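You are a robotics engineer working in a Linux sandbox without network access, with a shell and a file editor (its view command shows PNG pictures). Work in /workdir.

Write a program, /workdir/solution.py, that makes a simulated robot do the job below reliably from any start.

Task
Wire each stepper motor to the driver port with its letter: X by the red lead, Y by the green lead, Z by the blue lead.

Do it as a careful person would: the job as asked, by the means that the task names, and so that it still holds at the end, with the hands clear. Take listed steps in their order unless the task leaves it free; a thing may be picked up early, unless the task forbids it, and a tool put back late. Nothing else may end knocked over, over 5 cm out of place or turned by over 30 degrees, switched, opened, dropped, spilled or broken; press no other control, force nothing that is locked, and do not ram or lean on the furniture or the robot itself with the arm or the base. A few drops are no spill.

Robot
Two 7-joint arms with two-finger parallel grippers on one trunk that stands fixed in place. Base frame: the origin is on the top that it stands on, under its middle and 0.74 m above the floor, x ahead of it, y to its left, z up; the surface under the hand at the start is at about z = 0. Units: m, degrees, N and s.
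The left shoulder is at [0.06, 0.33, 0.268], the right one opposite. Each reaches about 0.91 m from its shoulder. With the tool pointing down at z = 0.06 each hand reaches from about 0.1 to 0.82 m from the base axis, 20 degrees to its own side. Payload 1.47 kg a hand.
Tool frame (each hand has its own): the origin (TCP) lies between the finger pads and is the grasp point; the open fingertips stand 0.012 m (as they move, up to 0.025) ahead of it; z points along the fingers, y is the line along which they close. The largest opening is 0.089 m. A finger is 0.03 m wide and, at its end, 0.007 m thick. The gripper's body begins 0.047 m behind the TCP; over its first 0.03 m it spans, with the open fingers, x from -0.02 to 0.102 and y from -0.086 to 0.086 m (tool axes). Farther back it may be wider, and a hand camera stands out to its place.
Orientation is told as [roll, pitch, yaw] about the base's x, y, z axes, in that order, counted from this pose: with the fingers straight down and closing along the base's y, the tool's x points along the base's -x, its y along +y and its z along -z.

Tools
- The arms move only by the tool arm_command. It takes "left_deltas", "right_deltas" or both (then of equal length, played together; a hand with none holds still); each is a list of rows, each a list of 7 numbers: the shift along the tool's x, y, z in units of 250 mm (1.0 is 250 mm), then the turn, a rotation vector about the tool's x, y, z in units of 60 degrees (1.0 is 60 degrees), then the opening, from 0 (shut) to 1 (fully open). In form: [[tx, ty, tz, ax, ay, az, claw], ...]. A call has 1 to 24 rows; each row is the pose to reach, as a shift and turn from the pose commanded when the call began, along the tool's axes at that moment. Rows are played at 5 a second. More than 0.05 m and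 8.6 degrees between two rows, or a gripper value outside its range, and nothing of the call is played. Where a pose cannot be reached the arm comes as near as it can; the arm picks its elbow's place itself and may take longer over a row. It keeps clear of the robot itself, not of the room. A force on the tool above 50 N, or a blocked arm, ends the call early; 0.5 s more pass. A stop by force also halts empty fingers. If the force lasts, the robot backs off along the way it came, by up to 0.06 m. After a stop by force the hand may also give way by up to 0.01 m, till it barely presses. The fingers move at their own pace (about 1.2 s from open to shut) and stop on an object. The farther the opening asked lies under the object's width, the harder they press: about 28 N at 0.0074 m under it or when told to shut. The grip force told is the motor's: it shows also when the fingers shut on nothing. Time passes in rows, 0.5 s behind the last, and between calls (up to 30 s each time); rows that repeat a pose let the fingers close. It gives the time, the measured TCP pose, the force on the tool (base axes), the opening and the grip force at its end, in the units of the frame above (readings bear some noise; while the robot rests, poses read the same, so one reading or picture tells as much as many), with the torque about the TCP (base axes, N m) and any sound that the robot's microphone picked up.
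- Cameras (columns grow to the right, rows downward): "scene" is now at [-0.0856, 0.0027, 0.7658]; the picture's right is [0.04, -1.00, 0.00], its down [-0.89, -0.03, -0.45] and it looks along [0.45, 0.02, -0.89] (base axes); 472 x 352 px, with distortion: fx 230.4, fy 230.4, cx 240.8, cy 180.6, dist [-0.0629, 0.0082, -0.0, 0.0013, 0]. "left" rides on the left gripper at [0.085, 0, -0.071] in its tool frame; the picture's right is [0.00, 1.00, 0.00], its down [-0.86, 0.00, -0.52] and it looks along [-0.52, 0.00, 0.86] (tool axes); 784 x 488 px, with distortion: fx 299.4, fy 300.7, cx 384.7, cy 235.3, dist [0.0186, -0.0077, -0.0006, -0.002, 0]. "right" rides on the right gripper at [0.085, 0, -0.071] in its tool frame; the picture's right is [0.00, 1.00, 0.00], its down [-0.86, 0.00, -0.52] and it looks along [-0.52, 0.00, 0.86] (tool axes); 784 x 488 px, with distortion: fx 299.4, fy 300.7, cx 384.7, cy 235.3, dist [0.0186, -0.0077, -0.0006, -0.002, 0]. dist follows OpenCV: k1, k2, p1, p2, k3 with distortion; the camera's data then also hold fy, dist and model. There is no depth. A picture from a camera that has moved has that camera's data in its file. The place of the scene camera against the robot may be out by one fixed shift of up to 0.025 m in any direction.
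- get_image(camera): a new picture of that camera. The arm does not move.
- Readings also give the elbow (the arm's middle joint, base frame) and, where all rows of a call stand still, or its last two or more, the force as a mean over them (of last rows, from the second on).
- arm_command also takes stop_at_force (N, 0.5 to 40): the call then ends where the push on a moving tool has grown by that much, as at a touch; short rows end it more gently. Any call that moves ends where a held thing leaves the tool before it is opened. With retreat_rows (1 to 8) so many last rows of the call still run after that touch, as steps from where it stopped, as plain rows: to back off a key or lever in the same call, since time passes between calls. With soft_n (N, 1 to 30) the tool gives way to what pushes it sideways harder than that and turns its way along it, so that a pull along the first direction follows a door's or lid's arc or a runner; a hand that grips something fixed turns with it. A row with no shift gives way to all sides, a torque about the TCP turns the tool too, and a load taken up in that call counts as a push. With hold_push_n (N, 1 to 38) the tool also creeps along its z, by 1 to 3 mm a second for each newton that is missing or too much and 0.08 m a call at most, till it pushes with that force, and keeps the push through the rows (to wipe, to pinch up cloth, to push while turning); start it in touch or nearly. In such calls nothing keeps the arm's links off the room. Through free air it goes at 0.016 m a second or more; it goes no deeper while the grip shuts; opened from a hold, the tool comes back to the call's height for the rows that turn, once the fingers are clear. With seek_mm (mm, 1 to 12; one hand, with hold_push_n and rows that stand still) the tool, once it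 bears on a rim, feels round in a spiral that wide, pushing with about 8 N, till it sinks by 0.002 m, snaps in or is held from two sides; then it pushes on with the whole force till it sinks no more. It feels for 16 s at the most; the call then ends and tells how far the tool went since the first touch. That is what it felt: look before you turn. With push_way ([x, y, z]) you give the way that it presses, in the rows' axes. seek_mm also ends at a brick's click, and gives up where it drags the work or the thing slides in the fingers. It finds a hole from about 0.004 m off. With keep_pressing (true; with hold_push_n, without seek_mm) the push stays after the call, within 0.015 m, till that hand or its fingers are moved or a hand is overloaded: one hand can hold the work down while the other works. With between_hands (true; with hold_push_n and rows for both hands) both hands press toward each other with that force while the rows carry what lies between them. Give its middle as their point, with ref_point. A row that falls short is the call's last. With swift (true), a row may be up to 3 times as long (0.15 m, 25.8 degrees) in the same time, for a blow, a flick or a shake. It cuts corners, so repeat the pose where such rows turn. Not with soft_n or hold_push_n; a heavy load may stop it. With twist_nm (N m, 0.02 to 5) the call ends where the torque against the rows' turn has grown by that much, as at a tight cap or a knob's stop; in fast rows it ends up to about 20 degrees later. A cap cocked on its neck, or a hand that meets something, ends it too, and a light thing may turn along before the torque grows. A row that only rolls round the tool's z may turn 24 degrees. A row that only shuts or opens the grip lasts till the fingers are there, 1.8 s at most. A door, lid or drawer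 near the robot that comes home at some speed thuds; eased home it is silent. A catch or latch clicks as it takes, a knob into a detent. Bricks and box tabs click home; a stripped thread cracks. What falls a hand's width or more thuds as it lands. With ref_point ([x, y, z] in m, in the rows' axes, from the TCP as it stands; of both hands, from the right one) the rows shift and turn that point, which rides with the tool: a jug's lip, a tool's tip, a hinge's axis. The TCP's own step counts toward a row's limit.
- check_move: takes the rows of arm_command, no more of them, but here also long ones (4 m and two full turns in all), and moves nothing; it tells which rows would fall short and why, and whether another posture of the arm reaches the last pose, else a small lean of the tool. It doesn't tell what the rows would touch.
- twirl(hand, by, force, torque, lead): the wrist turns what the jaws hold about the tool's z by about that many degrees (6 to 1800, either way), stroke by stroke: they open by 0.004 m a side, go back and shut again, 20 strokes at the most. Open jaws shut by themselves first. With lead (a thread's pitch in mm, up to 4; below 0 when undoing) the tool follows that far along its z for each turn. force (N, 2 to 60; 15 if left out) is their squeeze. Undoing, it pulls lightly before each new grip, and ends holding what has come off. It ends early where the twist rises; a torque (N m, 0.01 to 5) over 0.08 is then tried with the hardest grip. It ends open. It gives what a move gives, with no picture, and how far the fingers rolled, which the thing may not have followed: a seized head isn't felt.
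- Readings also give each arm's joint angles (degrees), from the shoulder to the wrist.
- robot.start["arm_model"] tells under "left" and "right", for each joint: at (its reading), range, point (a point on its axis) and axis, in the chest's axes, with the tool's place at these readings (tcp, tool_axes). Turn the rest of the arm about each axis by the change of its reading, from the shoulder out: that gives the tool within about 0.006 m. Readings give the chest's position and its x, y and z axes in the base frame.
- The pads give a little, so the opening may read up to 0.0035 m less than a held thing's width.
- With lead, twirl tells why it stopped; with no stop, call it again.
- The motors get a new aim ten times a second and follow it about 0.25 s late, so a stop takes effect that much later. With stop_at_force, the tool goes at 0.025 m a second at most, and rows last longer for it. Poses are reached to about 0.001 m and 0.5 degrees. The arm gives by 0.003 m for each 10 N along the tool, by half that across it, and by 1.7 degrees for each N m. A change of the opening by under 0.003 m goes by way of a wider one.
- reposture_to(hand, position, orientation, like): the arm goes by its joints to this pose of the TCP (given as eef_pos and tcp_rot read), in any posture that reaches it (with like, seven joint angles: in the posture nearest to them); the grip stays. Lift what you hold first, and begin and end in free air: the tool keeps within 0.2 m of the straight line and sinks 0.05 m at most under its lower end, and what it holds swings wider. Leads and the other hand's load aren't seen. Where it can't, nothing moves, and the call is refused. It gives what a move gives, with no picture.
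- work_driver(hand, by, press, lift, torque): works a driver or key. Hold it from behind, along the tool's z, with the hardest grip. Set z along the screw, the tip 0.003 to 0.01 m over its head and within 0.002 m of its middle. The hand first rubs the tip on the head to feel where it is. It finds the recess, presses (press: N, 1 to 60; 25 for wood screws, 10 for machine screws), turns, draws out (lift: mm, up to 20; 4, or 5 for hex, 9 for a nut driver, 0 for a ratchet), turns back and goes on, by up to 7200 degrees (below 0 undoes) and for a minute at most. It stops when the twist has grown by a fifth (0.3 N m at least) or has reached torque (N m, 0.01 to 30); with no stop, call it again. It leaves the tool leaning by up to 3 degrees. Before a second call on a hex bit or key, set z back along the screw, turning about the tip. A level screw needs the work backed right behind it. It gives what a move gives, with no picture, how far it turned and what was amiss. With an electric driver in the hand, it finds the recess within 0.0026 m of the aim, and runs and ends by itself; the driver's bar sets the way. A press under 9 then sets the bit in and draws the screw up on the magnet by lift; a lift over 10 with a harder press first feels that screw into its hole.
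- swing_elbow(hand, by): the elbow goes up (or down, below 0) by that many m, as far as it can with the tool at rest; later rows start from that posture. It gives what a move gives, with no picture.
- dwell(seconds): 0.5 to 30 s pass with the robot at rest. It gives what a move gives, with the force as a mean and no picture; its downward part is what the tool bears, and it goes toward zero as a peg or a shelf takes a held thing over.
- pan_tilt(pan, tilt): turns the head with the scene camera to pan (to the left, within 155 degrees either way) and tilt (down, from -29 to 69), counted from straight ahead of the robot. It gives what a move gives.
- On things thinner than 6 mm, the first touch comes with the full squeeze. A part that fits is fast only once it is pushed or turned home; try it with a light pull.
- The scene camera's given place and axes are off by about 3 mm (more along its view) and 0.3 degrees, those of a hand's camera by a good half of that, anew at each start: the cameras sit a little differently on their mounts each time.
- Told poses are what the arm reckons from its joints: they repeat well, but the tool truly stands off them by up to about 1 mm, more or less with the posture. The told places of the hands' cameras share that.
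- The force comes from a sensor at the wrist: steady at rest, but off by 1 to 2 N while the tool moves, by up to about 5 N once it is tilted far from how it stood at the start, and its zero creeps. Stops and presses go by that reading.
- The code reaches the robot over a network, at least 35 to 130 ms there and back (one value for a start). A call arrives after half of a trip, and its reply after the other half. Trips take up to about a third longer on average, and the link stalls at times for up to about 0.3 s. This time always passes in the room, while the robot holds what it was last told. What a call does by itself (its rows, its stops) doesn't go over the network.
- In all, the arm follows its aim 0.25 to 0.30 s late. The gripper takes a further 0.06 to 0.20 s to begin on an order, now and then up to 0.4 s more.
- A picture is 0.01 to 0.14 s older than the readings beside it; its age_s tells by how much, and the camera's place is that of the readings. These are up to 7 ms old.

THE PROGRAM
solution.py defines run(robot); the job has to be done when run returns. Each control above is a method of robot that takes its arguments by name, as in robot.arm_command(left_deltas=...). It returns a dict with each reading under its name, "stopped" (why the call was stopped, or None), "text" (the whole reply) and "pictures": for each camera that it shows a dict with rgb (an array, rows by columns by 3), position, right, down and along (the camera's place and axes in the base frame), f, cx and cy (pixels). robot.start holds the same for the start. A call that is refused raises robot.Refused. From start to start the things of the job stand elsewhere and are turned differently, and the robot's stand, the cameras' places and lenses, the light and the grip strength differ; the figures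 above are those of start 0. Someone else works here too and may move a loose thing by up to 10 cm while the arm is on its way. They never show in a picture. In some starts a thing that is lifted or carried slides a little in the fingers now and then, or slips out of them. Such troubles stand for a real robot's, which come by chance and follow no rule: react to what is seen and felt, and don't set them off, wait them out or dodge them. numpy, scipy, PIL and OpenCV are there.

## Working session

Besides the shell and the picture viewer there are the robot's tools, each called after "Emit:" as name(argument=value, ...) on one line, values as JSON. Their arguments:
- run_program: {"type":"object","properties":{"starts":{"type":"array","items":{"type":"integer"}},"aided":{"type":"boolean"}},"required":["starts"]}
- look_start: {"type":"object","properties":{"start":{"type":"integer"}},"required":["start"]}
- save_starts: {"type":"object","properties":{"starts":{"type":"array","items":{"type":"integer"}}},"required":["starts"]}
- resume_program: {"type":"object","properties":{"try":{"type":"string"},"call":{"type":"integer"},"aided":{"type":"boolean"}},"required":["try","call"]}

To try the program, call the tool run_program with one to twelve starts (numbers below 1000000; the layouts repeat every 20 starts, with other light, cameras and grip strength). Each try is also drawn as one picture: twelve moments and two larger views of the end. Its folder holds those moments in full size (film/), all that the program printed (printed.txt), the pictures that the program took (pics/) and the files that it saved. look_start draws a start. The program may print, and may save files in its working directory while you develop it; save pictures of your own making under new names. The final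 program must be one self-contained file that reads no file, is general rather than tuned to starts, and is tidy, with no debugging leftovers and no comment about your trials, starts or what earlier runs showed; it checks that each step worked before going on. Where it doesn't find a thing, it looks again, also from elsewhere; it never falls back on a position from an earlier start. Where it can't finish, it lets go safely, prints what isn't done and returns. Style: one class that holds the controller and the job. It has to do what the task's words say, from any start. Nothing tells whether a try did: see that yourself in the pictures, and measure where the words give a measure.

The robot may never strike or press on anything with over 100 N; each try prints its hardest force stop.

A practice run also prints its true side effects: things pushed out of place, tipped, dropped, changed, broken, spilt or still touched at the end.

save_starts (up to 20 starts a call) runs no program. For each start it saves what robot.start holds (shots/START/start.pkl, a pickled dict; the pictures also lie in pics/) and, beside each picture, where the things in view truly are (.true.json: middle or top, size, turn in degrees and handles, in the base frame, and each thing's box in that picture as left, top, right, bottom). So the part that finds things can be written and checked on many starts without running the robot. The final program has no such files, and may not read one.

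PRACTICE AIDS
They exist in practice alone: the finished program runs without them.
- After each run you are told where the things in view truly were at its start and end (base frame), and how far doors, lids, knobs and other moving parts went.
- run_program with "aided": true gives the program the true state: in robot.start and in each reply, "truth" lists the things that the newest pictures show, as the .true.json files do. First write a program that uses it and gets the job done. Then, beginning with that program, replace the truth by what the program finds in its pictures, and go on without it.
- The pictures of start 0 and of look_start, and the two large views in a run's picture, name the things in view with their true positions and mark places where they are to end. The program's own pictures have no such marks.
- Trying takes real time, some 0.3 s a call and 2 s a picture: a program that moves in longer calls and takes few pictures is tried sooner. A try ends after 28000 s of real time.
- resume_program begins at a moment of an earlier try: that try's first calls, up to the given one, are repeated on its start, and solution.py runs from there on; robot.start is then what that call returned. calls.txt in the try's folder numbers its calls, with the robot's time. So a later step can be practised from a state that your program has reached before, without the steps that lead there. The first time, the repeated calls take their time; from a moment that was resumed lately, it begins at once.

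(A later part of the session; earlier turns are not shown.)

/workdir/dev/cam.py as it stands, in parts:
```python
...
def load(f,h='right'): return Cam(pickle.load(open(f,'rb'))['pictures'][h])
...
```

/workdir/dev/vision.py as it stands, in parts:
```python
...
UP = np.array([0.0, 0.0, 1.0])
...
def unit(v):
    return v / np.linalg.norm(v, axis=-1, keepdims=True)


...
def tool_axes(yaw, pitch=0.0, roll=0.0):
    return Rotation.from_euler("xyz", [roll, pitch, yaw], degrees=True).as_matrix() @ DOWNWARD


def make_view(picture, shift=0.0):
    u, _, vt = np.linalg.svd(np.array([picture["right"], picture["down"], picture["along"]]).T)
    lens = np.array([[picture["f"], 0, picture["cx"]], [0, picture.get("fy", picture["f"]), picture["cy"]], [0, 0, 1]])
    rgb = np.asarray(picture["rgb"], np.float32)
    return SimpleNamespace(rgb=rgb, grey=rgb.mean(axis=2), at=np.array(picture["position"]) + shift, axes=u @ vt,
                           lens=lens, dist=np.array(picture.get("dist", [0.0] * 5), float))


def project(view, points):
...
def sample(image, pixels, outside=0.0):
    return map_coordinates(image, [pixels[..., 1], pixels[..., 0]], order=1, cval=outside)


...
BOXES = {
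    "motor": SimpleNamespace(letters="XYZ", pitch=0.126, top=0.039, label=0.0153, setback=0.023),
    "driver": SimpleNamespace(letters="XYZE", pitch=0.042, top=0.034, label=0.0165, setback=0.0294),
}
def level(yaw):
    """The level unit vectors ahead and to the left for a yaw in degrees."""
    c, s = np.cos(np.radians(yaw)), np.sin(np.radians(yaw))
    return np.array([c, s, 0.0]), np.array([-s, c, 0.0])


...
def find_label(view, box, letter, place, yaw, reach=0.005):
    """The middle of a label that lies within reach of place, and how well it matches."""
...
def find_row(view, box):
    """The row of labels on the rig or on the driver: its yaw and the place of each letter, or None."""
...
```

View /workdir/view/a.png

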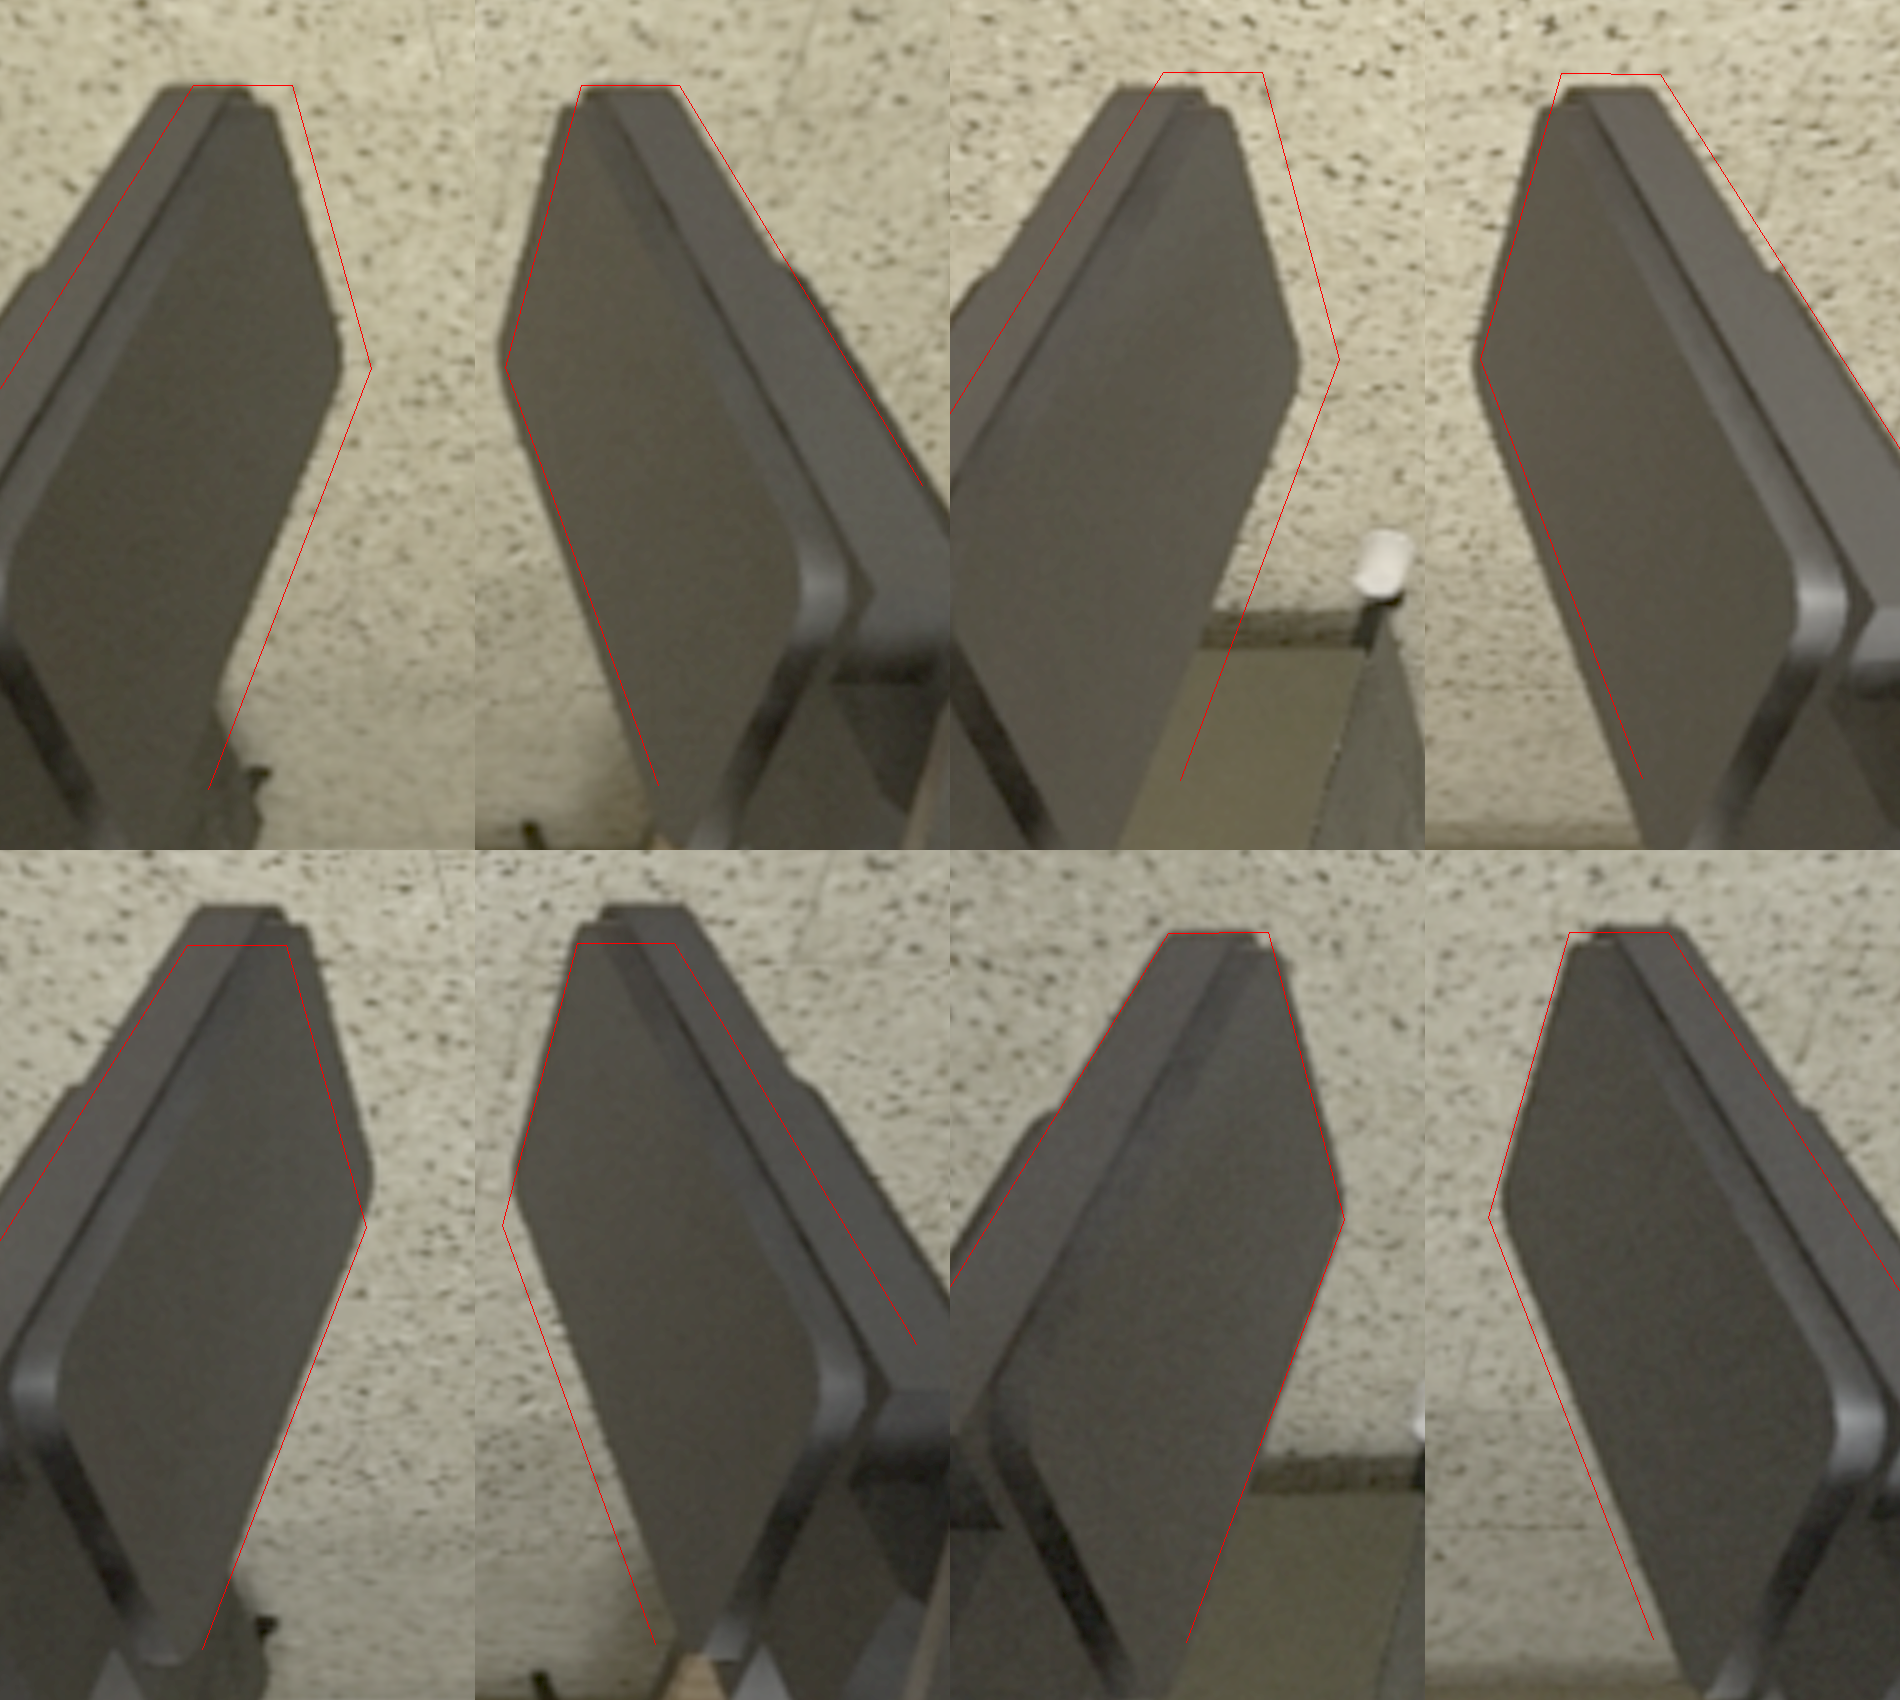

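```bash
cd /workdir && cat >> dev/vision.py <<'EOF'


def finger_outline(gap):
    """Points on the outline of the open fingers in the tool frame, and beside each a point just outside."""
    edges = [((0.015, 0.0028, 0.0123), (0.015, 0.0058, 0.0123), (0, 0, 1)),
             ((0.011, 0.0, 0.0115), (-0.009, 0.0, 0.0115), (0, -1, 1)),
             ((-0.0145, 0.0, 0.008), (-0.0145, 0.0, -0.008), (-1, -1, 0)),
             ((0.015, 0.0068, 0.0105), (0.015, 0.0068, 0.001), (1, 1, 0))]
    ends = np.array([[a, b] for a, b, _ in edges]) + [0, gap / 2, 0]
    outward = np.array([o for *_, o in edges], float)
    return np.concatenate([ends, ends * [1, -1, 1]]), np.concatenate([outward, outward * [1, -1, 1]])


def camera_shift(picture, place, axes, gap):
    """How far the hand's camera truly sits off its told place, in tool axes, judged by the open fingers."""
    view = make_view(picture)
    image = cv2.GaussianBlur(view.grey, (0, 0), 0.6)
    ends, outward = finger_outline(gap)
    points = np.linspace(ends[:, 0], ends[:, 1], 8, axis=1)

    def pixels(local, shift):
        return project(view, place + (local - shift) @ axes.T)

    tangent = unit(pixels(ends[:, 1], 0) - pixels(ends[:, 0], 0))
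    normal = tangent[:, ::-1] * [1, -1]
    normal *= np.sign(np.sum(normal * (pixels(ends[:, 0] + 1e-3 * outward, 0) - pixels(ends[:, 0], 0)), axis=1))[:, None]
    shift = np.zeros(3)
    for reach in (14.0, 5.0, 2.5):
        steps = np.arange(-reach - 1, reach + 1.01, 0.1)
        start = pixels(points, shift)
        profile = sample(image, start[:, :, None] + steps[:, None] * normal[:, None, None]).mean(axis=1)
        rise = profile[:, 20:] - profile[:, :-20]
        if reach > 3:
            rise /= profile[:, :-20] + 20
        offset = steps[10:-10][np.argmax(rise, axis=1)]

        def misfit(trial):
            return np.einsum("epi,ei->e", pixels(points, trial) - start, normal) / 8 - offset

        fit = least_squares(misfit, shift, loss="soft_l1", f_scale=0.5, x_scale=1e-3)
        shift = fit.x
    return shift, fit.fun
EOF
cat > dev/t4.py <<'EOF'
import sys,glob,pickle,json; sys.path.insert(0,'dev')
from vision import *
np.set_printoptions(precision=2,suppress=True,linewidth=150)
S=[];F=[]
for s in range(20):
  r=pickle.load(open(f'shots/{s}/start.pkl','rb'))
  for h in ('left','right'):
    ro,pi,ya=r[h+'_tcp_rot']; R=tool_axes(ya,pi,ro); p=np.array(r[h+'_eef_pos'])
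    sh,f=camera_shift(r['pictures'][h],p,R,r[h+'_finger_gap']); S.append(sh*1000); F.append(f)
    true=(np.array(r['pictures'][h]['position'])-p)@R+sh
    print(s,h,sh*1000,true*1000,f)
print(np.mean(S,0),np.std(S,0),np.median(F,0),np.std(F,0))
EOF
python3 dev/t4.py; cat runs/007_start21/calls.txt | head -12 | cut -c1-300; cat runs/007_start21/pics/003_right.json
```

```text
0 left [-3.41  2.87  1.16] [ 82.79   1.47 -69.54] [ 0.6  -1.36 -0.11 -1.76  0.4  -1.45 -0.09 -1.28]
0 right [-0.03 -0.53  0.54] [ 83.77  -0.53 -69.86] [ 1.06 -0.52 -0.27 -1.6   0.17 -0.92 -0.18 -2.  ]
1 left [-0.64  1.43  0.45] [ 85.49   2.15 -70.19] [ 0.43 -0.83 -0.17 -1.72  0.43 -1.05 -0.13 -1.47]
1 right [-0.53  1.94  2.09] [ 84.37   0.74 -68.31] [ 0.35 -1.06 -0.14 -1.96  0.65 -1.16 -0.14 -2.06]
2 left [1.09 0.43 0.63] [ 85.79  -1.25 -70.06] [ 0.15 -1.41 -0.14 -1.8   1.15 -0.42 -0.35 -1.69]
2 right [ 0.61 -2.47  0.71] [ 85.01  -1.62 -69.79] [ 0.38 -1.56 -0.08 -1.31  0.68 -1.09 -0.12 -1.68]
3 left [0.67 1.39 3.85] [ 84.07   1.09 -66.85] [ 0.25 -1.67 -0.1  -1.62  1.25 -0.82 -0.15 -1.47]
3 right [-2.59  0.82  3.43] [ 82.91   1.72 -66.57] [ 0.43 -1.16 -0.14 -1.93  0.53 -1.35 -0.13 -2.25]
4 left [-3.48 -1.39  2.32] [ 82.52   0.01 -68.68] [ 0.74 -1.13 -0.14 -1.98  0.34 -1.58 -0.09 -1.43]
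4 right [ 0.35  0.97 -0.67] [ 85.65  -0.03 -70.87] [ 0.36 -1.09 -0.11 -1.38  0.66 -1.3  -0.1  -1.49]
5 left [-0.38 -0.69  1.17] [ 85.12   0.76 -69.53] [ 0.58 -0.85 -0.14 -1.45  0.38 -1.75 -0.06 -1.13]
5 right [ 0.51 -1.12  1.25] [ 86.21  -1.92 -68.95] [ 0.24 -1.35 -0.12 -1.77  1.04 -0.81 -0.17 -1.82]
6 left [2.28 1.35 1.59] [ 86.18   0.65 -68.91] [ 0.46 -1.57 -0.09 -1.51  0.56 -1.1  -0.11 -1.58]
6 right [ 1.53 -1.49 -0.72] [ 86.63  -0.49 -71.32] [ 0.22 -1.09 -0.13 -1.58  1.02 -0.72 -0.19 -1.83]
7 left [1.16 0.23 1.39] [ 85.14   0.93 -69.26] [ 0.4  -0.19 -1.82 -2.97  0.2  -1.44 -0.17 -1.63]
7 right [-2.56 -1.83  3.38] [ 83.24  -1.15 -67.22] [ 0.46 -1.29 -0.13 -1.75  0.46 -1.   -0.15 -1.73]
8 left [1.37 0.42 1.8 ] [ 84.37   0.22 -68.8 ] [ 0.52 -1.01 -0.14 -1.82  0.42 -0.92 -0.15 -1.91]
8 right [-0.03 -0.1  -0.94] [ 85.77   1.43 -71.24] [ 1.09 -0.68 -0.22 -1.85  0.2  -0.98 -0.16 -2.01]
9 left [-2.01 -0.68 -2.21] [ 84.61   0.5  -72.76] [ 0.62 -0.88 -0.16 -1.83  0.32 -1.05 -0.14 -1.66]
9 right [-0.52 -0.45 -0.3 ] [ 84.78  -1.85 -70.5 ] [ 0.21 -1.14 -0.14 -1.78  1.02 -0.66 -0.21 -1.61]
10 left [-2.69  0.66  4.21] [ 83.93  -0.09 -66.54] [ 0.53 -1.49 -0.1  -1.63  0.43 -1.28 -0.1  -1.23]
10 right [ 3.11  2.46 -2.13] [ 87.11   1.66 -72.13] [ 0.29 -1.31 -0.08 -1.21  0.89 -0.86 -0.13 -1.46]
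11 left [ 1.28  0.81 -1.35] [ 85.58  -0.83 -71.75] [ 0.78 -0.69 -0.19 -1.96  0.28 -1.32 -0.11 -1.45]
11 right [1.15 0.08 2.64] [ 85.73   0.88 -67.51] [ 0.27 -1.12 -0.14 -1.68  0.77 -0.76 -0.18 -1.74]
12 left [ 0.39 -3.36  4.43] [ 84.79  -2.26 -66.17] [ 0.35 -1.19 -0.13 -1.79  0.65 -0.97 -0.13 -1.38]
12 right [ 0.43 -1.01 -3.32] [ 86.18  -0.66 -73.82] [ 0.29 -0.64 -0.24 -2.    0.49 -0.72 -0.21 -1.93]
13 left [0.85 0.14 3.44] [ 84.88  -0.56 -67.21] [ 0.2  -1.44 -0.11 -1.68  1.7  -0.72 -0.19 -1.71]
13 right [-1.81 -0.35  2.37] [ 83.29   0.75 -68.03] [ 0.18 -0.96 -0.15 -1.44  1.58 -0.75 -0.18 -1.6 ]
14 left [ 2.94  1.35 -5.39] [ 87.17   0.15 -76.04] [ 0.26 -1.16 -0.12 -1.93  0.86 -0.72 -0.18 -1.67]
14 right [0.76 0.45 3.  ] [ 84.86   1.25 -67.2 ] [ 0.84 -1.06 -0.14 -2.04  0.34 -1.72 -0.1  -2.08]
15 left [-3.37 -2.04  3.42] [ 82.83  -0.54 -67.38] [ 0.39 -1.01 -0.15 -1.81  0.49 -0.94 -0.14 -1.42]
15 right [-0.52  2.44 -0.2 ] [ 84.98   1.14 -70.5 ] [ 0.39 -1.18 -0.11 -1.47  0.59 -1.19 -0.12 -1.67]
16 left [ 0.14 -2.23  3.65] [ 84.64  -1.13 -67.25] [ 0.21 -1.67 -0.12 -1.88  1.51 -0.73 -0.18 -1.71]
16 right [-1.17 -0.36  1.31] [ 85.13  -0.43 -68.89] [ 0.31 -0.92 -0.16 -1.79  0.61 -0.92 -0.17 -1.99]
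17 left [-3.1   1.18  1.99] [ 83.1   -0.27 -68.61] [ 0.65 -1.08 -0.13 -1.73  0.35 -1.45 -0.09 -1.26]
17 right [2.98 2.12 3.07] [ 86.88   1.47 -67.33] [ 0.5  -1.52 -0.09 -1.41  0.5  -1.06 -0.12 -1.67]
18 left [-0.02  0.5   3.4 ] [ 83.58  -0.4  -67.2 ] [ 0.39 -0.97 -0.16 -2.28  0.49 -0.81 -0.18 -1.77]
18 right [-2.18 -0.22  2.81] [ 82.53   0.93 -67.59] [ 0.33 -1.21 -0.14 -1.85  0.63 -0.83 -0.17 -1.92]
19 left [-0.25 -0.41  2.62] [ 83.76   0.84 -68.08] [ 0.41 -1.33 -0.12 -1.9   0.61 -1.22 -0.12 -1.8 ]
19 right [-2.53 -0.75  3.44] [ 84.    -0.64 -66.71] [ 0.5  -1.03 -0.13 -1.38  0.41 -1.11 -0.13 -1.58]
[-0.25  0.06  1.36] [1.79 1.41 2.18] [ 0.39 -1.13 -0.14 -1.78  0.55 -0.99 -0.14 -1.67] [0.22 0.31 0.27 0.3  0.37 0.3  0.05 0.25]
1 2.6 s arm_command
2 4.1 s arm_command
3 4.3 s get_image
4 5.9 s arm_command
5 6.0 s get_image
6 7.3 s arm_command
7 7.4 s get_image
8 10.4 s arm_command
9 10.5 s get_image
10 12.7 s arm_command
11 12.9 s get_image
12 14.3 s arm_command
{"position": [0.4185, -0.0287, 0.3587], "right": [-0.0018, 1.0, -0.0039], "down": [1.0, 0.0019, 0.0013], "along": [0.0013, -0.0039, -1.0], "f": 299.4, "cx": 384.7, "cy": 235.3, "fy": 300.7, "dist": [0.0186, -0.0077, -0.0006, -0.002, 0], "model": "radial", "age_s": 0.05}
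```

```bash
cd /workdir && python3 - <<'EOF'
import re
s=open('dev/vision.py').read()
s=s.replace("""    edges = [((0.015, 0.0028, 0.0123), (0.015, 0.0058, 0.0123), (0, 0, 1)),
             ((0.011, 0.0, 0.0115), (-0.009, 0.0, 0.0115), (0, -1, 1)),
             ((-0.0145, 0.0, 0.008), (-0.0145, 0.0, -0.008), (-1, -1, 0)),
             ((0.015, 0.0068, 0.0105), (0.015, 0.0068, 0.001), (1, 1, 0))]""","""    a,b,c,d=DIM
    edges = [((0.015, 0.0032, a), (0.015, 0.006, a), (0, 0, 1)),
             ((0.011, 0.0, b), (-0.009, 0.0, b), (0, -1, 1)),
             ((c, 0.0, 0.008), (c, 0.0, -0.008), (-1, -1, 0)),
             ((0.015, d, 0.0105), (0.015, d, 0.001), (1, 1, 0))]""")
s=s.replace("def finger_outline","DIM=[.0123,.0115,-.0145,.0068]\ndef finger_outline")
open('dev/vision.py','w').write(s)
EOF
cat > dev/t4.py <<'EOF'
import sys,glob,pickle,json; sys.path.insert(0,'dev')
import vision
from vision import *
np.set_printoptions(precision=2,suppress=True,linewidth=150)
D=[]
for s in range(20):
  r=pickle.load(open(f'shots/{s}/start.pkl','rb'))
  for h in ('left','right'):
    ro,pi,ya=r[h+'_tcp_rot']; D.append((r['pictures'][h],np.array(r[h+'_eef_pos']),tool_axes(ya,pi,ro),r[h+'_finger_gap']))
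def ev(x):
    vision.DIM[:]=x/1000
    o=[camera_shift(*d) for d in D]; S=np.array([a for a,b in o])*1000; F=np.array([b for a,b in o])
    return S,F
x=np.array([12.3,11.5,-14.5,7.3])
for it in range(4):
    def g(x):
        S,F=ev(x); return np.r_[S.mean(0)[[0,2]],np.median(F,0)]
    g0=g(x); J=np.array([(g(x+.3*e)-g0)/.3 for e in np.eye(4)]).T
    x=x-np.linalg.lstsq(J,g0,rcond=None)[0]; print(x,g0)
S,F=ev(x); print(S.mean(0),S.std(0),F.std(0))
EOF
python3 dev/t4.py
```

```text
[ 11.02  11.06 -14.66   7.58] [-0.15  1.25  0.37 -0.97 -0.02 -0.7   0.5  -0.86 -0.03 -0.62]
[ 10.97  10.89 -14.38   7.65] [-0.13  0.2  -0.01 -0.06  0.18  0.03  0.1   0.04  0.15  0.1 ]
[ 10.95  10.9  -14.36   7.65] [ 0.    0.01 -0.06 -0.08  0.04 -0.06  0.07  0.03 -0.    0.04]
[ 10.95  10.9  -14.38   7.65] [ 0.   -0.   -0.07 -0.04  0.   -0.07  0.04  0.06 -0.02  0.04]
[-0.01  0.06  0.01] [1.79 1.41 2.17] [0.28 0.16 0.14 0.13 0.31 0.17 0.16 0.13]
```

```bash
cd /workdir && sed -i 's/^DIM=.*/DIM=[.01095,.0109,-.0144,.00765]/' dev/vision.py && cat > dev/data.py <<'EOF'
import sys,glob,pickle,json; sys.path.insert(0,'dev')
from PIL import Image
import numpy as np
import vision as V
def pic(d,name):
    p=json.load(open(f'{d}/pics/{name}.json')); p['rgb']=np.array(Image.open(f'{d}/pics/{name}.png').convert('RGB')); return p
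def shifts(d):
    s=int(d.split('start')[-1]); r=pickle.load(open(f'shots/{s%20}/start.pkl','rb')); out={}
    for h in ('left','right'):
        p=pic(d,'000_'+h); ro,pi,ya=r[h+'_tcp_rot']; R=V.tool_axes(ya,pi,ro)
        sh,f=V.camera_shift(p,np.array(r[h+'_eef_pos']),R,r[h+'_finger_gap'])
        out[h]=(R@sh)@V.make_view(p).axes   # in camera axes
    return out
def view(d,f,sh):
    h,p=list(pickle.load(open(f'{d}/{f}.pkl','rb'))['pictures'].items())[0]
    v=V.make_view(p); v.at=v.at+v.axes@sh[h]; return v
EOF
cat > dev/t3.py <<'EOF'
from data import *
from vision import *
np.set_printoptions(precision=2,suppress=True,linewidth=170)
A={'motor':[], 'driver':[]}
for d in sorted(glob.glob('runs/007_start*')):
    t=pickle.load(open(d+'/truth.pkl','rb')); sh=shifts(d)
    for name,tn in (('motor','motor test rig'),('driver','stepper driver unit')):
        g=t[tn][0]; out=[]; row=[]
        for f in ('right_ports','left_ports','right_over','left_over'):
            v=view(d,f,sh); r=find_row(v,BOXES[name])
            if r is None: out.append('none'); row.append([np.nan]*4); continue
            m=np.mean(list(r.labels.values()),axis=0)-g['centre']; a,l=level(r.yaw)
            row.append([m@a*1000,m@l*1000,(r.scale-1)*(v.at[2]-.035)*1000,r.yaw-g['yaw']+90])
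            out.append(f"({m@a*1000:.1f},{m@l*1000:.1f}) dz{row[-1][2]:+.1f}")
        A[name].append(row)
        print(d[-2:],name[:3],' | '.join(out))
for k,a in A.items(): print(k); print(np.nanmean(a,0)); print(np.nanstd(a,0))
EOF
cd /workdir && PYTHONPATH=dev python3 dev/t3.py
```

```text
Traceback (most recent call last):
  File "/workdir/dev/t3.py", line 1, in <module>
    from data import *
  File "/workdir/dev/data.py", line 4, in <module>
    import vision as V
  File "/workdir/dev/vision.py", line 4, in <module>
    import cv2
ModuleNotFoundError: No module named 'cv2'
```

```bash
cd /workdir && echo $PYTHONPATH; python3 dev/t3.py
```

```text
  return v / np.linalg.norm(v, axis=-1, keepdims=True)
Traceback (most recent call last):
  File "/workdir/dev/t3.py", line 6, in <module>
    t=pickle.load(open(d+'/truth.pkl','rb')); sh=shifts(d)
                                                 ~~~~~~^^^
  File "/workdir/dev/data.py", line 11, in shifts
    sh,f=V.camera_shift(p,np.array(r[h+'_eef_pos']),R,r[h+'_finger_gap'])
         ~~~~~~~~~~~~~~^^^^^^^^^^^^^^^^^^^^^^^^^^^^^^^^^^^^^^^^^^^^^^^^^^
  File "/workdir/dev/vision.py", line 177, in camera_shift
    fit = least_squares(misfit, shift, loss="soft_l1", f_scale=0.5, x_scale=1e-3)
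ValueError: Residuals are not finite in the initial point.
```

```bash
cd /workdir && head -8 runs/007_start21/printed.txt | cut -c1-260; sed -n '/^def run/,$p' runs/007_start21/solution.py
```

```text
move left [0.4  0.42 0.33] err [ 0.0009 -0.0004 -0.0001] 0.1  F [-0.1, -0.5, -0.4] gap 0.0888 [56.4, -45.1, -47.9, 121.7, -31.8, 91.9, -162.8] t 2.6 []
move right [ 0.4555 -0.03    0.2554] err [-0.0001  0.0004 -0.0007] 0.2  F [0.5, 0.1, 0.2] gap 0.0888 [47.1, 30.2, -25.3, 74.1, 24.3, 107.2, -157.2] t 4.1 []
move right [0.3357 0.08   0.1704] err [ 0.0004 -0.0004  0.0011] 0.3  F [0.1, 0.1, 0.3] gap 0.0888 [62.4, 25.5, -20.3, 94.7, 28.9, 86.4, -146.2] t 5.9 []
move right [0.3659 0.02   0.1004] err [-0.0007  0.0003 -0.0003] 0.5  F [0.0, 0.0, 0.3] gap 0.0888 [57.3, 28.3, -20.7, 102.7, 28.1, 79.3, -155.6] t 7.3 []
move right [ 0.4959 -0.228   0.0924] err [ 0.0006  0.0009 -0.0004] 0.4  F [0.1, 0.2, 0.2] gap 0.0888 [19.2, 30.0, -10.3, 99.0, 9.8, 82.1, -175.4] t 10.4 []
move right [ 0.4168 -0.228   0.0986] err [ 0.0004 -0.0002  0.0004] 0.2  F [-0.3, 0.2, -0.1] gap 0.0888 [25.3, -6.0, -9.5, 147.2, -1.5, 39.0, -163.0] t 12.7 []
move right [ 0.4319 -0.094   0.0924] err [ 0.0002 -0.0001  0.0007] 0.4  F [-0.1, 0.2, 0.7] gap 0.0888 [27.9, 25.9, -2.5, 105.2, 14.2, 77.5, -161.1] t 14.3 []
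move right [ 0.3528 -0.094   0.0986] err [-0.0002 -0.0004 -0.0006] 0.3  F [-0.3, -0.1, 0.2] gap 0.0888 [37.0, -5.1, 1.8, 146.4, 0.4, 38.9, -141.4] t 15.9 []
def run(robot):
    b=B(robot)
    T={}
    for t in robot.start['truth']: T.setdefault(t['name'],[]).append(t)
    d=np.array(T['stepper driver unit'][0]['centre']); m=np.array(T['motor test rig'][0]['centre'])
    pickle.dump(T,open('truth.pkl','wb'))
    park={'left':[0.40,0.42,0.33],'right':[0.42,-0.36,0.33]}
    D=rpy(0,31,0)
    for h,o in (('right','left'),('left','right')):
        b.move(o,park[o],rpy(0,0,0))
        b.camat(h,[0.42,-0.03 if h=='right' else 0.17,0],0.36,D); b.pic(h,h+'_over')
        b.camat(h,[0.30,0.08,0.035],0.24,D); b.pic(h,h+'_ports')
        if h=='right':
            b.camat(h,[0.33,0.02,0.035],0.17,D); b.pic(h,h+'_ports2')
        for col in (('red','green') if h=='right' else ('blue',)):
            p=np.array(T[col+' plug'][0]['centre'])
            b.camat(h,p+[0.03,0,0],0.19,D); b.pic(h,col+'_0')
            b.camat(h,p+[0.0,0.0,0],0.19,rpy(0,0,0)); b.pic(h,col+'_1')
        b.move(h,b.pose(h)[0]+[0,0,0.15],rpy(0,0,0))
```

```bash
cd /workdir && python3 - <<'EOF'
s=open('dev/data.py').read()
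a=s.index('def shifts'); b=s.index('def view')
s=s[:a]+'''import re
def shifts(d):
    L=[l for l in open(d+'/printed.txt') if l.startswith('move')]; out={}
    for h in ('left','right'):
        l=[l for l in L if l.startswith('move '+h)][1 if h=='left' else 0]
        a,b=[np.array(x.split(),float) for x in re.findall(r'\\[([^\\]]*)\\]',l)[:2]]
        p=pickle.load(open(f'{d}/{h}_over.pkl','rb'))['pictures'][h]; C=V.make_view(p).axes
        M=np.array([[0,1,0],[-.856,0,-.517],[-.517,0,.856]]).T
        R=C@np.linalg.inv(M)
        sh,f=V.camera_shift(p,a+b,R,.0888)
        out[h]=(R@sh)@C
    return out
'''+s[b:]
open('dev/data.py','w').write(s)
EOF
python3 dev/t3.py
```

```text
20 mot (15.6,26.4) dz-0.7 | (15.0,27.0) dz-0.7 | none | none
20 dri (22.8,0.0) dz+0.9 | (22.1,0.6) dz+0.3 | (22.3,-0.3) dz-0.4 | (21.8,0.8) dz-0.0
21 mot (14.7,27.2) dz-1.0 | (14.6,28.2) dz-0.3 | (15.3,27.4) dz-2.2 | (14.2,26.1) dz-0.9
21 dri (21.2,0.5) dz+0.5 | (21.3,1.7) dz+0.6 | (22.1,0.4) dz+0.2 | (21.4,0.1) dz+1.0
22 mot (13.4,28.3) dz+0.2 | (15.0,27.1) dz-0.4 | (12.3,28.9) dz-0.7 | (14.4,26.5) dz-1.2
22 dri (20.4,1.2) dz+0.9 | (21.6,0.2) dz+0.4 | (19.8,1.4) dz+0.4 | (21.3,0.1) dz+0.3
24 mot (14.4,26.6) dz+0.8 | (14.9,26.0) dz-0.8 | (13.0,27.1) dz+0.3 | (14.2,24.8) dz-0.6
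24 dri (21.9,-0.9) dz+1.3 | (21.7,-1.2) dz+0.5 | (20.9,-0.7) dz+1.7 | (21.3,-2.2) dz+1.2
25 mot (14.5,26.8) dz-0.7 | (14.3,27.0) dz-0.3 | (13.7,26.5) dz-1.4 | none
25 dri (22.0,-0.4) dz+0.3 | (22.1,-0.7) dz+1.0 | (21.6,-1.2) dz+0.3 | (21.6,-1.6) dz+2.3
26 mot (14.3,28.4) dz-0.6 | (14.5,27.5) dz-0.9 | (14.0,29.3) dz-0.4 | (12.8,27.1) dz-1.4
26 dri (21.9,0.6) dz+0.4 | (21.9,0.1) dz+0.1 | (22.1,1.1) dz+1.4 | (20.6,0.0) dz+0.5
28 mot (14.6,26.8) dz-0.0 | (13.8,27.2) dz-0.4 | (13.9,26.9) dz-1.0 | (12.1,26.6) dz-0.7
28 dri (22.2,-0.1) dz+1.4 | (21.2,0.4) dz+0.1 | (21.7,-0.3) dz+0.8 | (20.1,0.1) dz+0.9
29 mot (13.9,26.6) dz-0.5 | (15.0,26.2) dz-0.8 | (13.3,27.3) dz-1.2 | (14.6,26.0) dz-1.4
29 dri (20.9,-1.1) dz+0.4 | (21.9,-1.4) dz+0.3 | (20.7,-0.9) dz+0.6 | (21.8,-1.3) dz+0.7
32 mot (14.1,26.7) dz-0.5 | (14.5,26.8) dz-0.5 | (13.6,27.3) dz-1.3 | (13.8,26.3) dz-1.1
32 dri (21.9,-0.9) dz+0.5 | (22.3,-0.5) dz+0.6 | (21.7,-0.7) dz+0.6 | (21.9,-0.7) dz+0.7
34 mot (14.0,27.0) dz+0.5 | (15.3,26.4) dz-0.7 | (12.7,28.2) dz+0.0 | (14.5,26.0) dz-0.9
34 dri (20.5,-0.7) dz+1.1 | (21.3,-0.8) dz-0.1 | (19.6,-0.1) dz+0.9 | (21.1,-0.9) dz+0.4
35 mot (15.4,27.4) dz-1.1 | (15.1,28.4) dz-0.5 | (14.9,27.6) dz-1.5 | (14.7,27.9) dz-1.8
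35 dri (21.8,0.4) dz+0.1 | (21.6,1.3) dz+0.4 | (21.7,0.2) dz+0.4 | (21.4,1.2) dz-0.1
39 mot (13.0,26.1) dz-0.2 | (14.1,27.3) dz-0.5 | (12.3,26.8) dz-0.5 | (13.3,26.8) dz-1.2
39 dri (20.4,-1.0) dz+0.5 | (21.2,-0.0) dz+0.3 | (20.2,-0.9) dz+1.2 | (20.8,-0.3) dz+0.4
motor
[[14.32 27.02 -0.32 -0.04]
 [14.66 27.1  -0.57  0.01]
 [13.55 27.57 -0.91 -0.06]
 [13.85 26.4  -1.12 -0.01]]
[[0.7  0.68 0.57 0.28]
 [0.43 0.69 0.2  0.24]
 [0.92 0.82 0.71 0.3 ]
 [0.82 0.76 0.34 0.28]]
driver
[[21.5  -0.2   0.69 -0.02]
 [21.68 -0.02  0.38  0.03]
 [21.19 -0.17  0.67 -0.02]
 [21.25 -0.37  0.7   0.02]]
[[0.76 0.72 0.41 0.29]
 [0.37 0.91 0.26 0.24]
 [0.9  0.76 0.55 0.29]
 [0.51 0.95 0.6  0.27]]
```

```bash
cd /workdir && python3 - <<'EOF'
s=open('dev/vision.py').read()
s=s.replace("DIM=[.01095,.0109,-.0144,.00765]\n","").replace("    a,b,c,d=DIM\n","")
s=s.replace("""    edges = [((0.015, 0.0032, a), (0.015, 0.006, a), (0, 0, 1)),
             ((0.011, 0.0, b), (-0.009, 0.0, b), (0, -1, 1)),
             ((c, 0.0, 0.008), (c, 0.0, -0.008), (-1, -1, 0)),
             ((0.015, d, 0.0105), (0.015, d, 0.001), (1, 1, 0))]""","""    edges = [((0.015, 0.0032, 0.011), (0.015, 0.006, 0.011), (0, 0, 1)),
             ((0.011, 0.0, 0.0109), (-0.009, 0.0, 0.0109), (0, -1, 1)),
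             ((-0.0144, 0.0, 0.008), (-0.0144, 0.0, -0.008), (-1, -1, 0)),
             ((0.015, 0.0077, 0.0105), (0.015, 0.0077, 0.001), (1, 1, 0))]""")
s=s.replace("top=0.039,","top=0.0385,").replace("top=0.034,","top=0.0345,")
open('dev/vision.py','w').write(s)
EOF
cat > dev/exp1.py <<'EOF'


import pickle
PARK = {"left": (0.36, 0.46, 0.33), "right": (0.38, -0.40, 0.33)}
LETTER = {"red": "X", "green": "Y", "blue": "Z"}
np.set_printoptions(precision=4, suppress=True, linewidth=200)


class Job:
    def __init__(self, robot):
        self.robot, self.state = robot, robot.start
        self.opening = {"left": 1.0, "right": 1.0}
        self.logf = open("log.txt", "w")
        self.shift = {h: camera_shift(robot.start["pictures"][h], *self.pose(h), self.state[h + "_finger_gap"])[0] for h in PARK}
        self.n = 0

    def log(self, *a):
        print(*a, file=self.logf, flush=True)

    def pose(self, hand):
        roll, pitch, yaw = self.state[hand + "_tcp_rot"]
        return np.array(self.state[hand + "_eef_pos"]), tool_axes(yaw, pitch, roll)

    def row(self, hand, place, axes):
        here, frame = self.pose(hand)
        spin = Rotation.from_matrix(frame.T @ axes).as_rotvec(degrees=True)
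        return [float(v) for v in (*(frame.T @ (place - here) / 0.25), *(spin / 60), self.opening[hand])]

    def move(self, hand, place, axes=None, opening=None, step=0.04, **options):
        place = np.array(place, float)
        axes = self.pose(hand)[1] if axes is None else axes
        if opening is not None:
            self.opening[hand] = opening
        while True:
            whole = np.array(self.row(hand, place, axes))
            count = int(max(1, np.ceil(np.linalg.norm(whole[:3]) * 0.25 / step), np.ceil(np.linalg.norm(whole[3:6]) * 60 / 8)))
            rows = [[*map(float, whole[:6] * k / count), self.opening[hand]] for k in range(1, min(count, 24) + 1)]
            self.state = self.robot.arm_command(**{hand + "_deltas": rows}, **options)
            if count <= 24 or self.state["stopped"]:
                break
        s = self.state; p, R = self.pose(hand)
        self.log("  move", hand[0], place, "err", ((p - place) * 1000).round(1), round(Rotation.from_matrix(R.T @ axes).magnitude() * 57.3, 1), (s["stopped"] or "")[:70], "F", s[hand + "_ft_force"], "gap", s[hand + "_finger_gap"], np.int32(s[hand + "_joint angles"]), s.get("heard") or "", "t", s["t"])

    def look(self, hand, name):
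        r = self.robot.get_image(camera=hand)
        self.truth = r["truth"]
        self.n += 1
        pickle.dump(dict(r, state={k: v for k, v in self.state.items() if k != "pictures"}, shift=self.shift), open(f"{self.n:02d}_{name}.pkl", "wb"))
        return make_view(r["pictures"][hand], self.pose(hand)[1] @ self.shift[hand]) if hand != "scene" else None

    def camera_to(self, hand, target, distance, axes):
        along = axes @ [-0.517, 0, 0.856]
        self.move(hand, np.array(target) - distance * along - axes @ [0.085, 0, -0.071], axes)

    def park(self, hand):
        self.move(hand, PARK[hand], tool_axes(0))

    def survey(self, hand):
        self.camera_to(hand, (0.31, 0.07, 0.0), 0.36, tool_axes(0, 31))
        view = self.look(hand, "survey")
        for k, b in BOXES.items():
            r = find_row(view, b)
            if r is not None:
                self.rows[k] = r

    def plugs(self, colour):
        self.look("scene", "scene")
        return [t for t in self.truth if t["name"] == colour + " plug"]

    def end(self, colour, kind, first):
        box, row = BOXES[kind], self.rows[kind]
        ahead, left = level(row.yaw)
        port = row.labels[LETTER[colour]] - box.setback * ahead
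        plugs = self.plugs(colour)
        self.log("==", colour, kind, port, [(t["centre"], t["yaw"], t["tilt"], t["foot_top_z"]) for t in plugs])
        plugs = [t for t in plugs if 45 < t["tilt"] < 135]
        if not plugs:
            return False
        if colour == "green":
            t = max(plugs, key=lambda t: t["centre"][0])
        else:
            t = max(plugs, key=lambda t: np.linalg.norm(t["centre"] - port))
        heading = (t["yaw"] + 90 + 180) % 360 - 180
        a = level(heading)[0]
        grasp = np.array(t["centre"]) + a * (0.0065 - 0.0235) + UP * 0.0215
        Rg, Ri = tool_axes(heading, -10), tool_axes(row.yaw, 80)
        seat = port + 0.0215 * ahead + UP * 0.0245
        way = [(grasp + UP * 0.16, Rg), (grasp, Rg), (grasp + UP * 0.12, Rg), (seat + UP * 0.09 + ahead * 0.03, Ri), (seat, Ri)]
        hands = ["left", "right"] if colour == "blue" or (colour == "red" and heading > 10) else ["right", "left"]
        for hand in hands:
            c = self.robot.check_move(**{hand + "_deltas": [self.row(hand, *w) for w in way]})
            self.log(hand, heading, {k: v for k, v in c.items() if k not in ("truth",)})
        hand = hands[0]
        other = hands[1]
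        self.move(hand, *way[0], opening=0.36)
        self.move(hand, grasp + UP * 0.06, Rg); self.look(hand, colour + "_pre")
        self.move(hand, grasp + UP * 0.01, Rg)
        self.move(hand, grasp, Rg, stop_at_force=6)
        self.move(hand, grasp, Rg, opening=0.0)
        self.look(hand, colour + "_held")
        self.move(hand, *way[2], step=0.02)
        self.move(hand, *way[3], step=0.02)
        self.look(hand, colour + "_hov0")
        self.move(hand, seat + UP * 0.055, Ri, step=0.02)
        view = self.look(hand, colour + "_hov1")
        spot, score = find_label(view, box, LETTER[colour], row.labels[LETTER[colour]], row.yaw)
        self.log("label", (spot - row.labels[LETTER[colour]]) * 1000, score)
        self.move(hand, seat + UP * 0.016, Ri, step=0.02)
        self.look(hand, colour + "_hov2")
        self.log([(t["centre"], t["yaw"], t["tilt"]) for t in self.truth if t["name"] == colour + " plug"], "port", port)
        self.move(hand, seat + UP * 0.016, Ri, step=0.02)
        self.state = self.robot.arm_command(**{hand + "_deltas": [[0.0] * 7] * 3}, hold_push_n=16, seek_mm=4, push_way=[float(v) for v in Ri.T @ -UP])
        s = self.state
        self.log("push", (self.pose(hand)[0] - seat) * 1000, s[hand + "_ft_force"], s.get("heard"), s["stopped"], s["t"])
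        self.look(hand, colour + "_in")
        self.log([(t["centre"], t["yaw"], t["tilt"]) for t in self.truth if t["name"] == colour + " plug"])
        self.move(hand, self.pose(hand)[0] + UP * 0.003, Ri)
        self.move(hand, self.pose(hand)[0], opening=0.28)
        self.move(hand, seat + ahead * 0.09 + UP * 0.01, Ri, step=0.02)
        self.look(hand, colour + "_out")
        self.move(hand, seat + ahead * 0.16 + UP * 0.16, tool_axes(0, 40), step=0.03, opening=1.0)
        self.survey(hand)
        self.park(hand)
        return True

    def run(self):
        self.rows = {}
        self.park("left")
        self.survey("right")
        self.park("right")
        for colour, kind, first in ORDER:
            if not self.end(colour, kind, first):
                break


ORDER = [("blue", "motor", 1), ("blue", "driver", 0), ("green", "motor", 1), ("green", "driver", 0), ("red", "driver", 1), ("red", "motor", 0)]


def run(robot):
    Job(robot).run()
EOF
cat dev/vision.py dev/exp1.py > solution.py
```

```text
(no output)
```

Emit:
run_program(starts=[3], aided=true)

```text
start 3: the program ran to its end; ended at 230 s after 172 calls; force stops 0; side effects: db hood tipped; db hood was pushed out of place; picture: runs/009_start3/film.png
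truly, at the start (base frame, m): red motor lead middle [0.256, -0.129, 0.003]; red plug middle [0.383, -0.1, 0.007], turned -108.0 degrees; red plug middle [0.367, -0.149, 0.007], turned -108.0 degrees; green motor lead middle [0.396, 0.091, 0.003]; green plug middle [0.456, -0.021, 0.007], turned -164.0 degrees; green plug middle [0.406, -0.036, 0.007], turned -164.0 degrees; blue motor lead middle [0.333, 0.349, 0.003]; blue plug middle [0.455, 0.313, 0.007], turned -118.0 degrees; blue plug middle [0.43, 0.267, 0.007], turned -118.0 degrees; stepper driver unit middle [0.297, 0.081, 0.017], turned 93.0 degrees; motor test rig middle [0.194, 0.076, 0.036], turned 87.0 degrees; dry box hood middle [0.235, -0.41, 0.1], turned 165.0 degrees
truly, at the end (base frame, m): red motor lead middle [0.199, 0.155, 0.047]; red plug middle [0.197, 0.23, 0.053], turned -93.0 degrees; red plug middle [0.084, 0.108, 0.009], turned 92.0 degrees; green motor lead middle [0.193, 0.024, 0.075]; green plug middle [0.183, -0.02, 0.046], turned -93.0 degrees; green plug middle [0.291, -0.081, 0.011], turned 50.0 degrees; blue motor lead middle [0.162, 0.189, 0.094]; blue plug middle [0.19, 0.108, 0.053], turned -94.0 degrees; blue plug middle [0.274, 0.203, 0.014], turned -97.0 degrees; humidity gauge middle [0.42, -0.415, 0.01], turned 90.0 degrees; desiccant pod middle [0.415, -0.505, 0.009], turned 90.0 degrees; dry box hood middle [0.257, -0.268, 0.039], turned 168.0 degrees; boxed gear set middle [0.365, 0.705, 0.018], turned 98.0 degrees; dry box base middle [0.295, -0.655, 0.02], turned 90.0 degrees; tub of bushes middle [0.235, 0.715, 0.019], turned 80.0 degrees
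```

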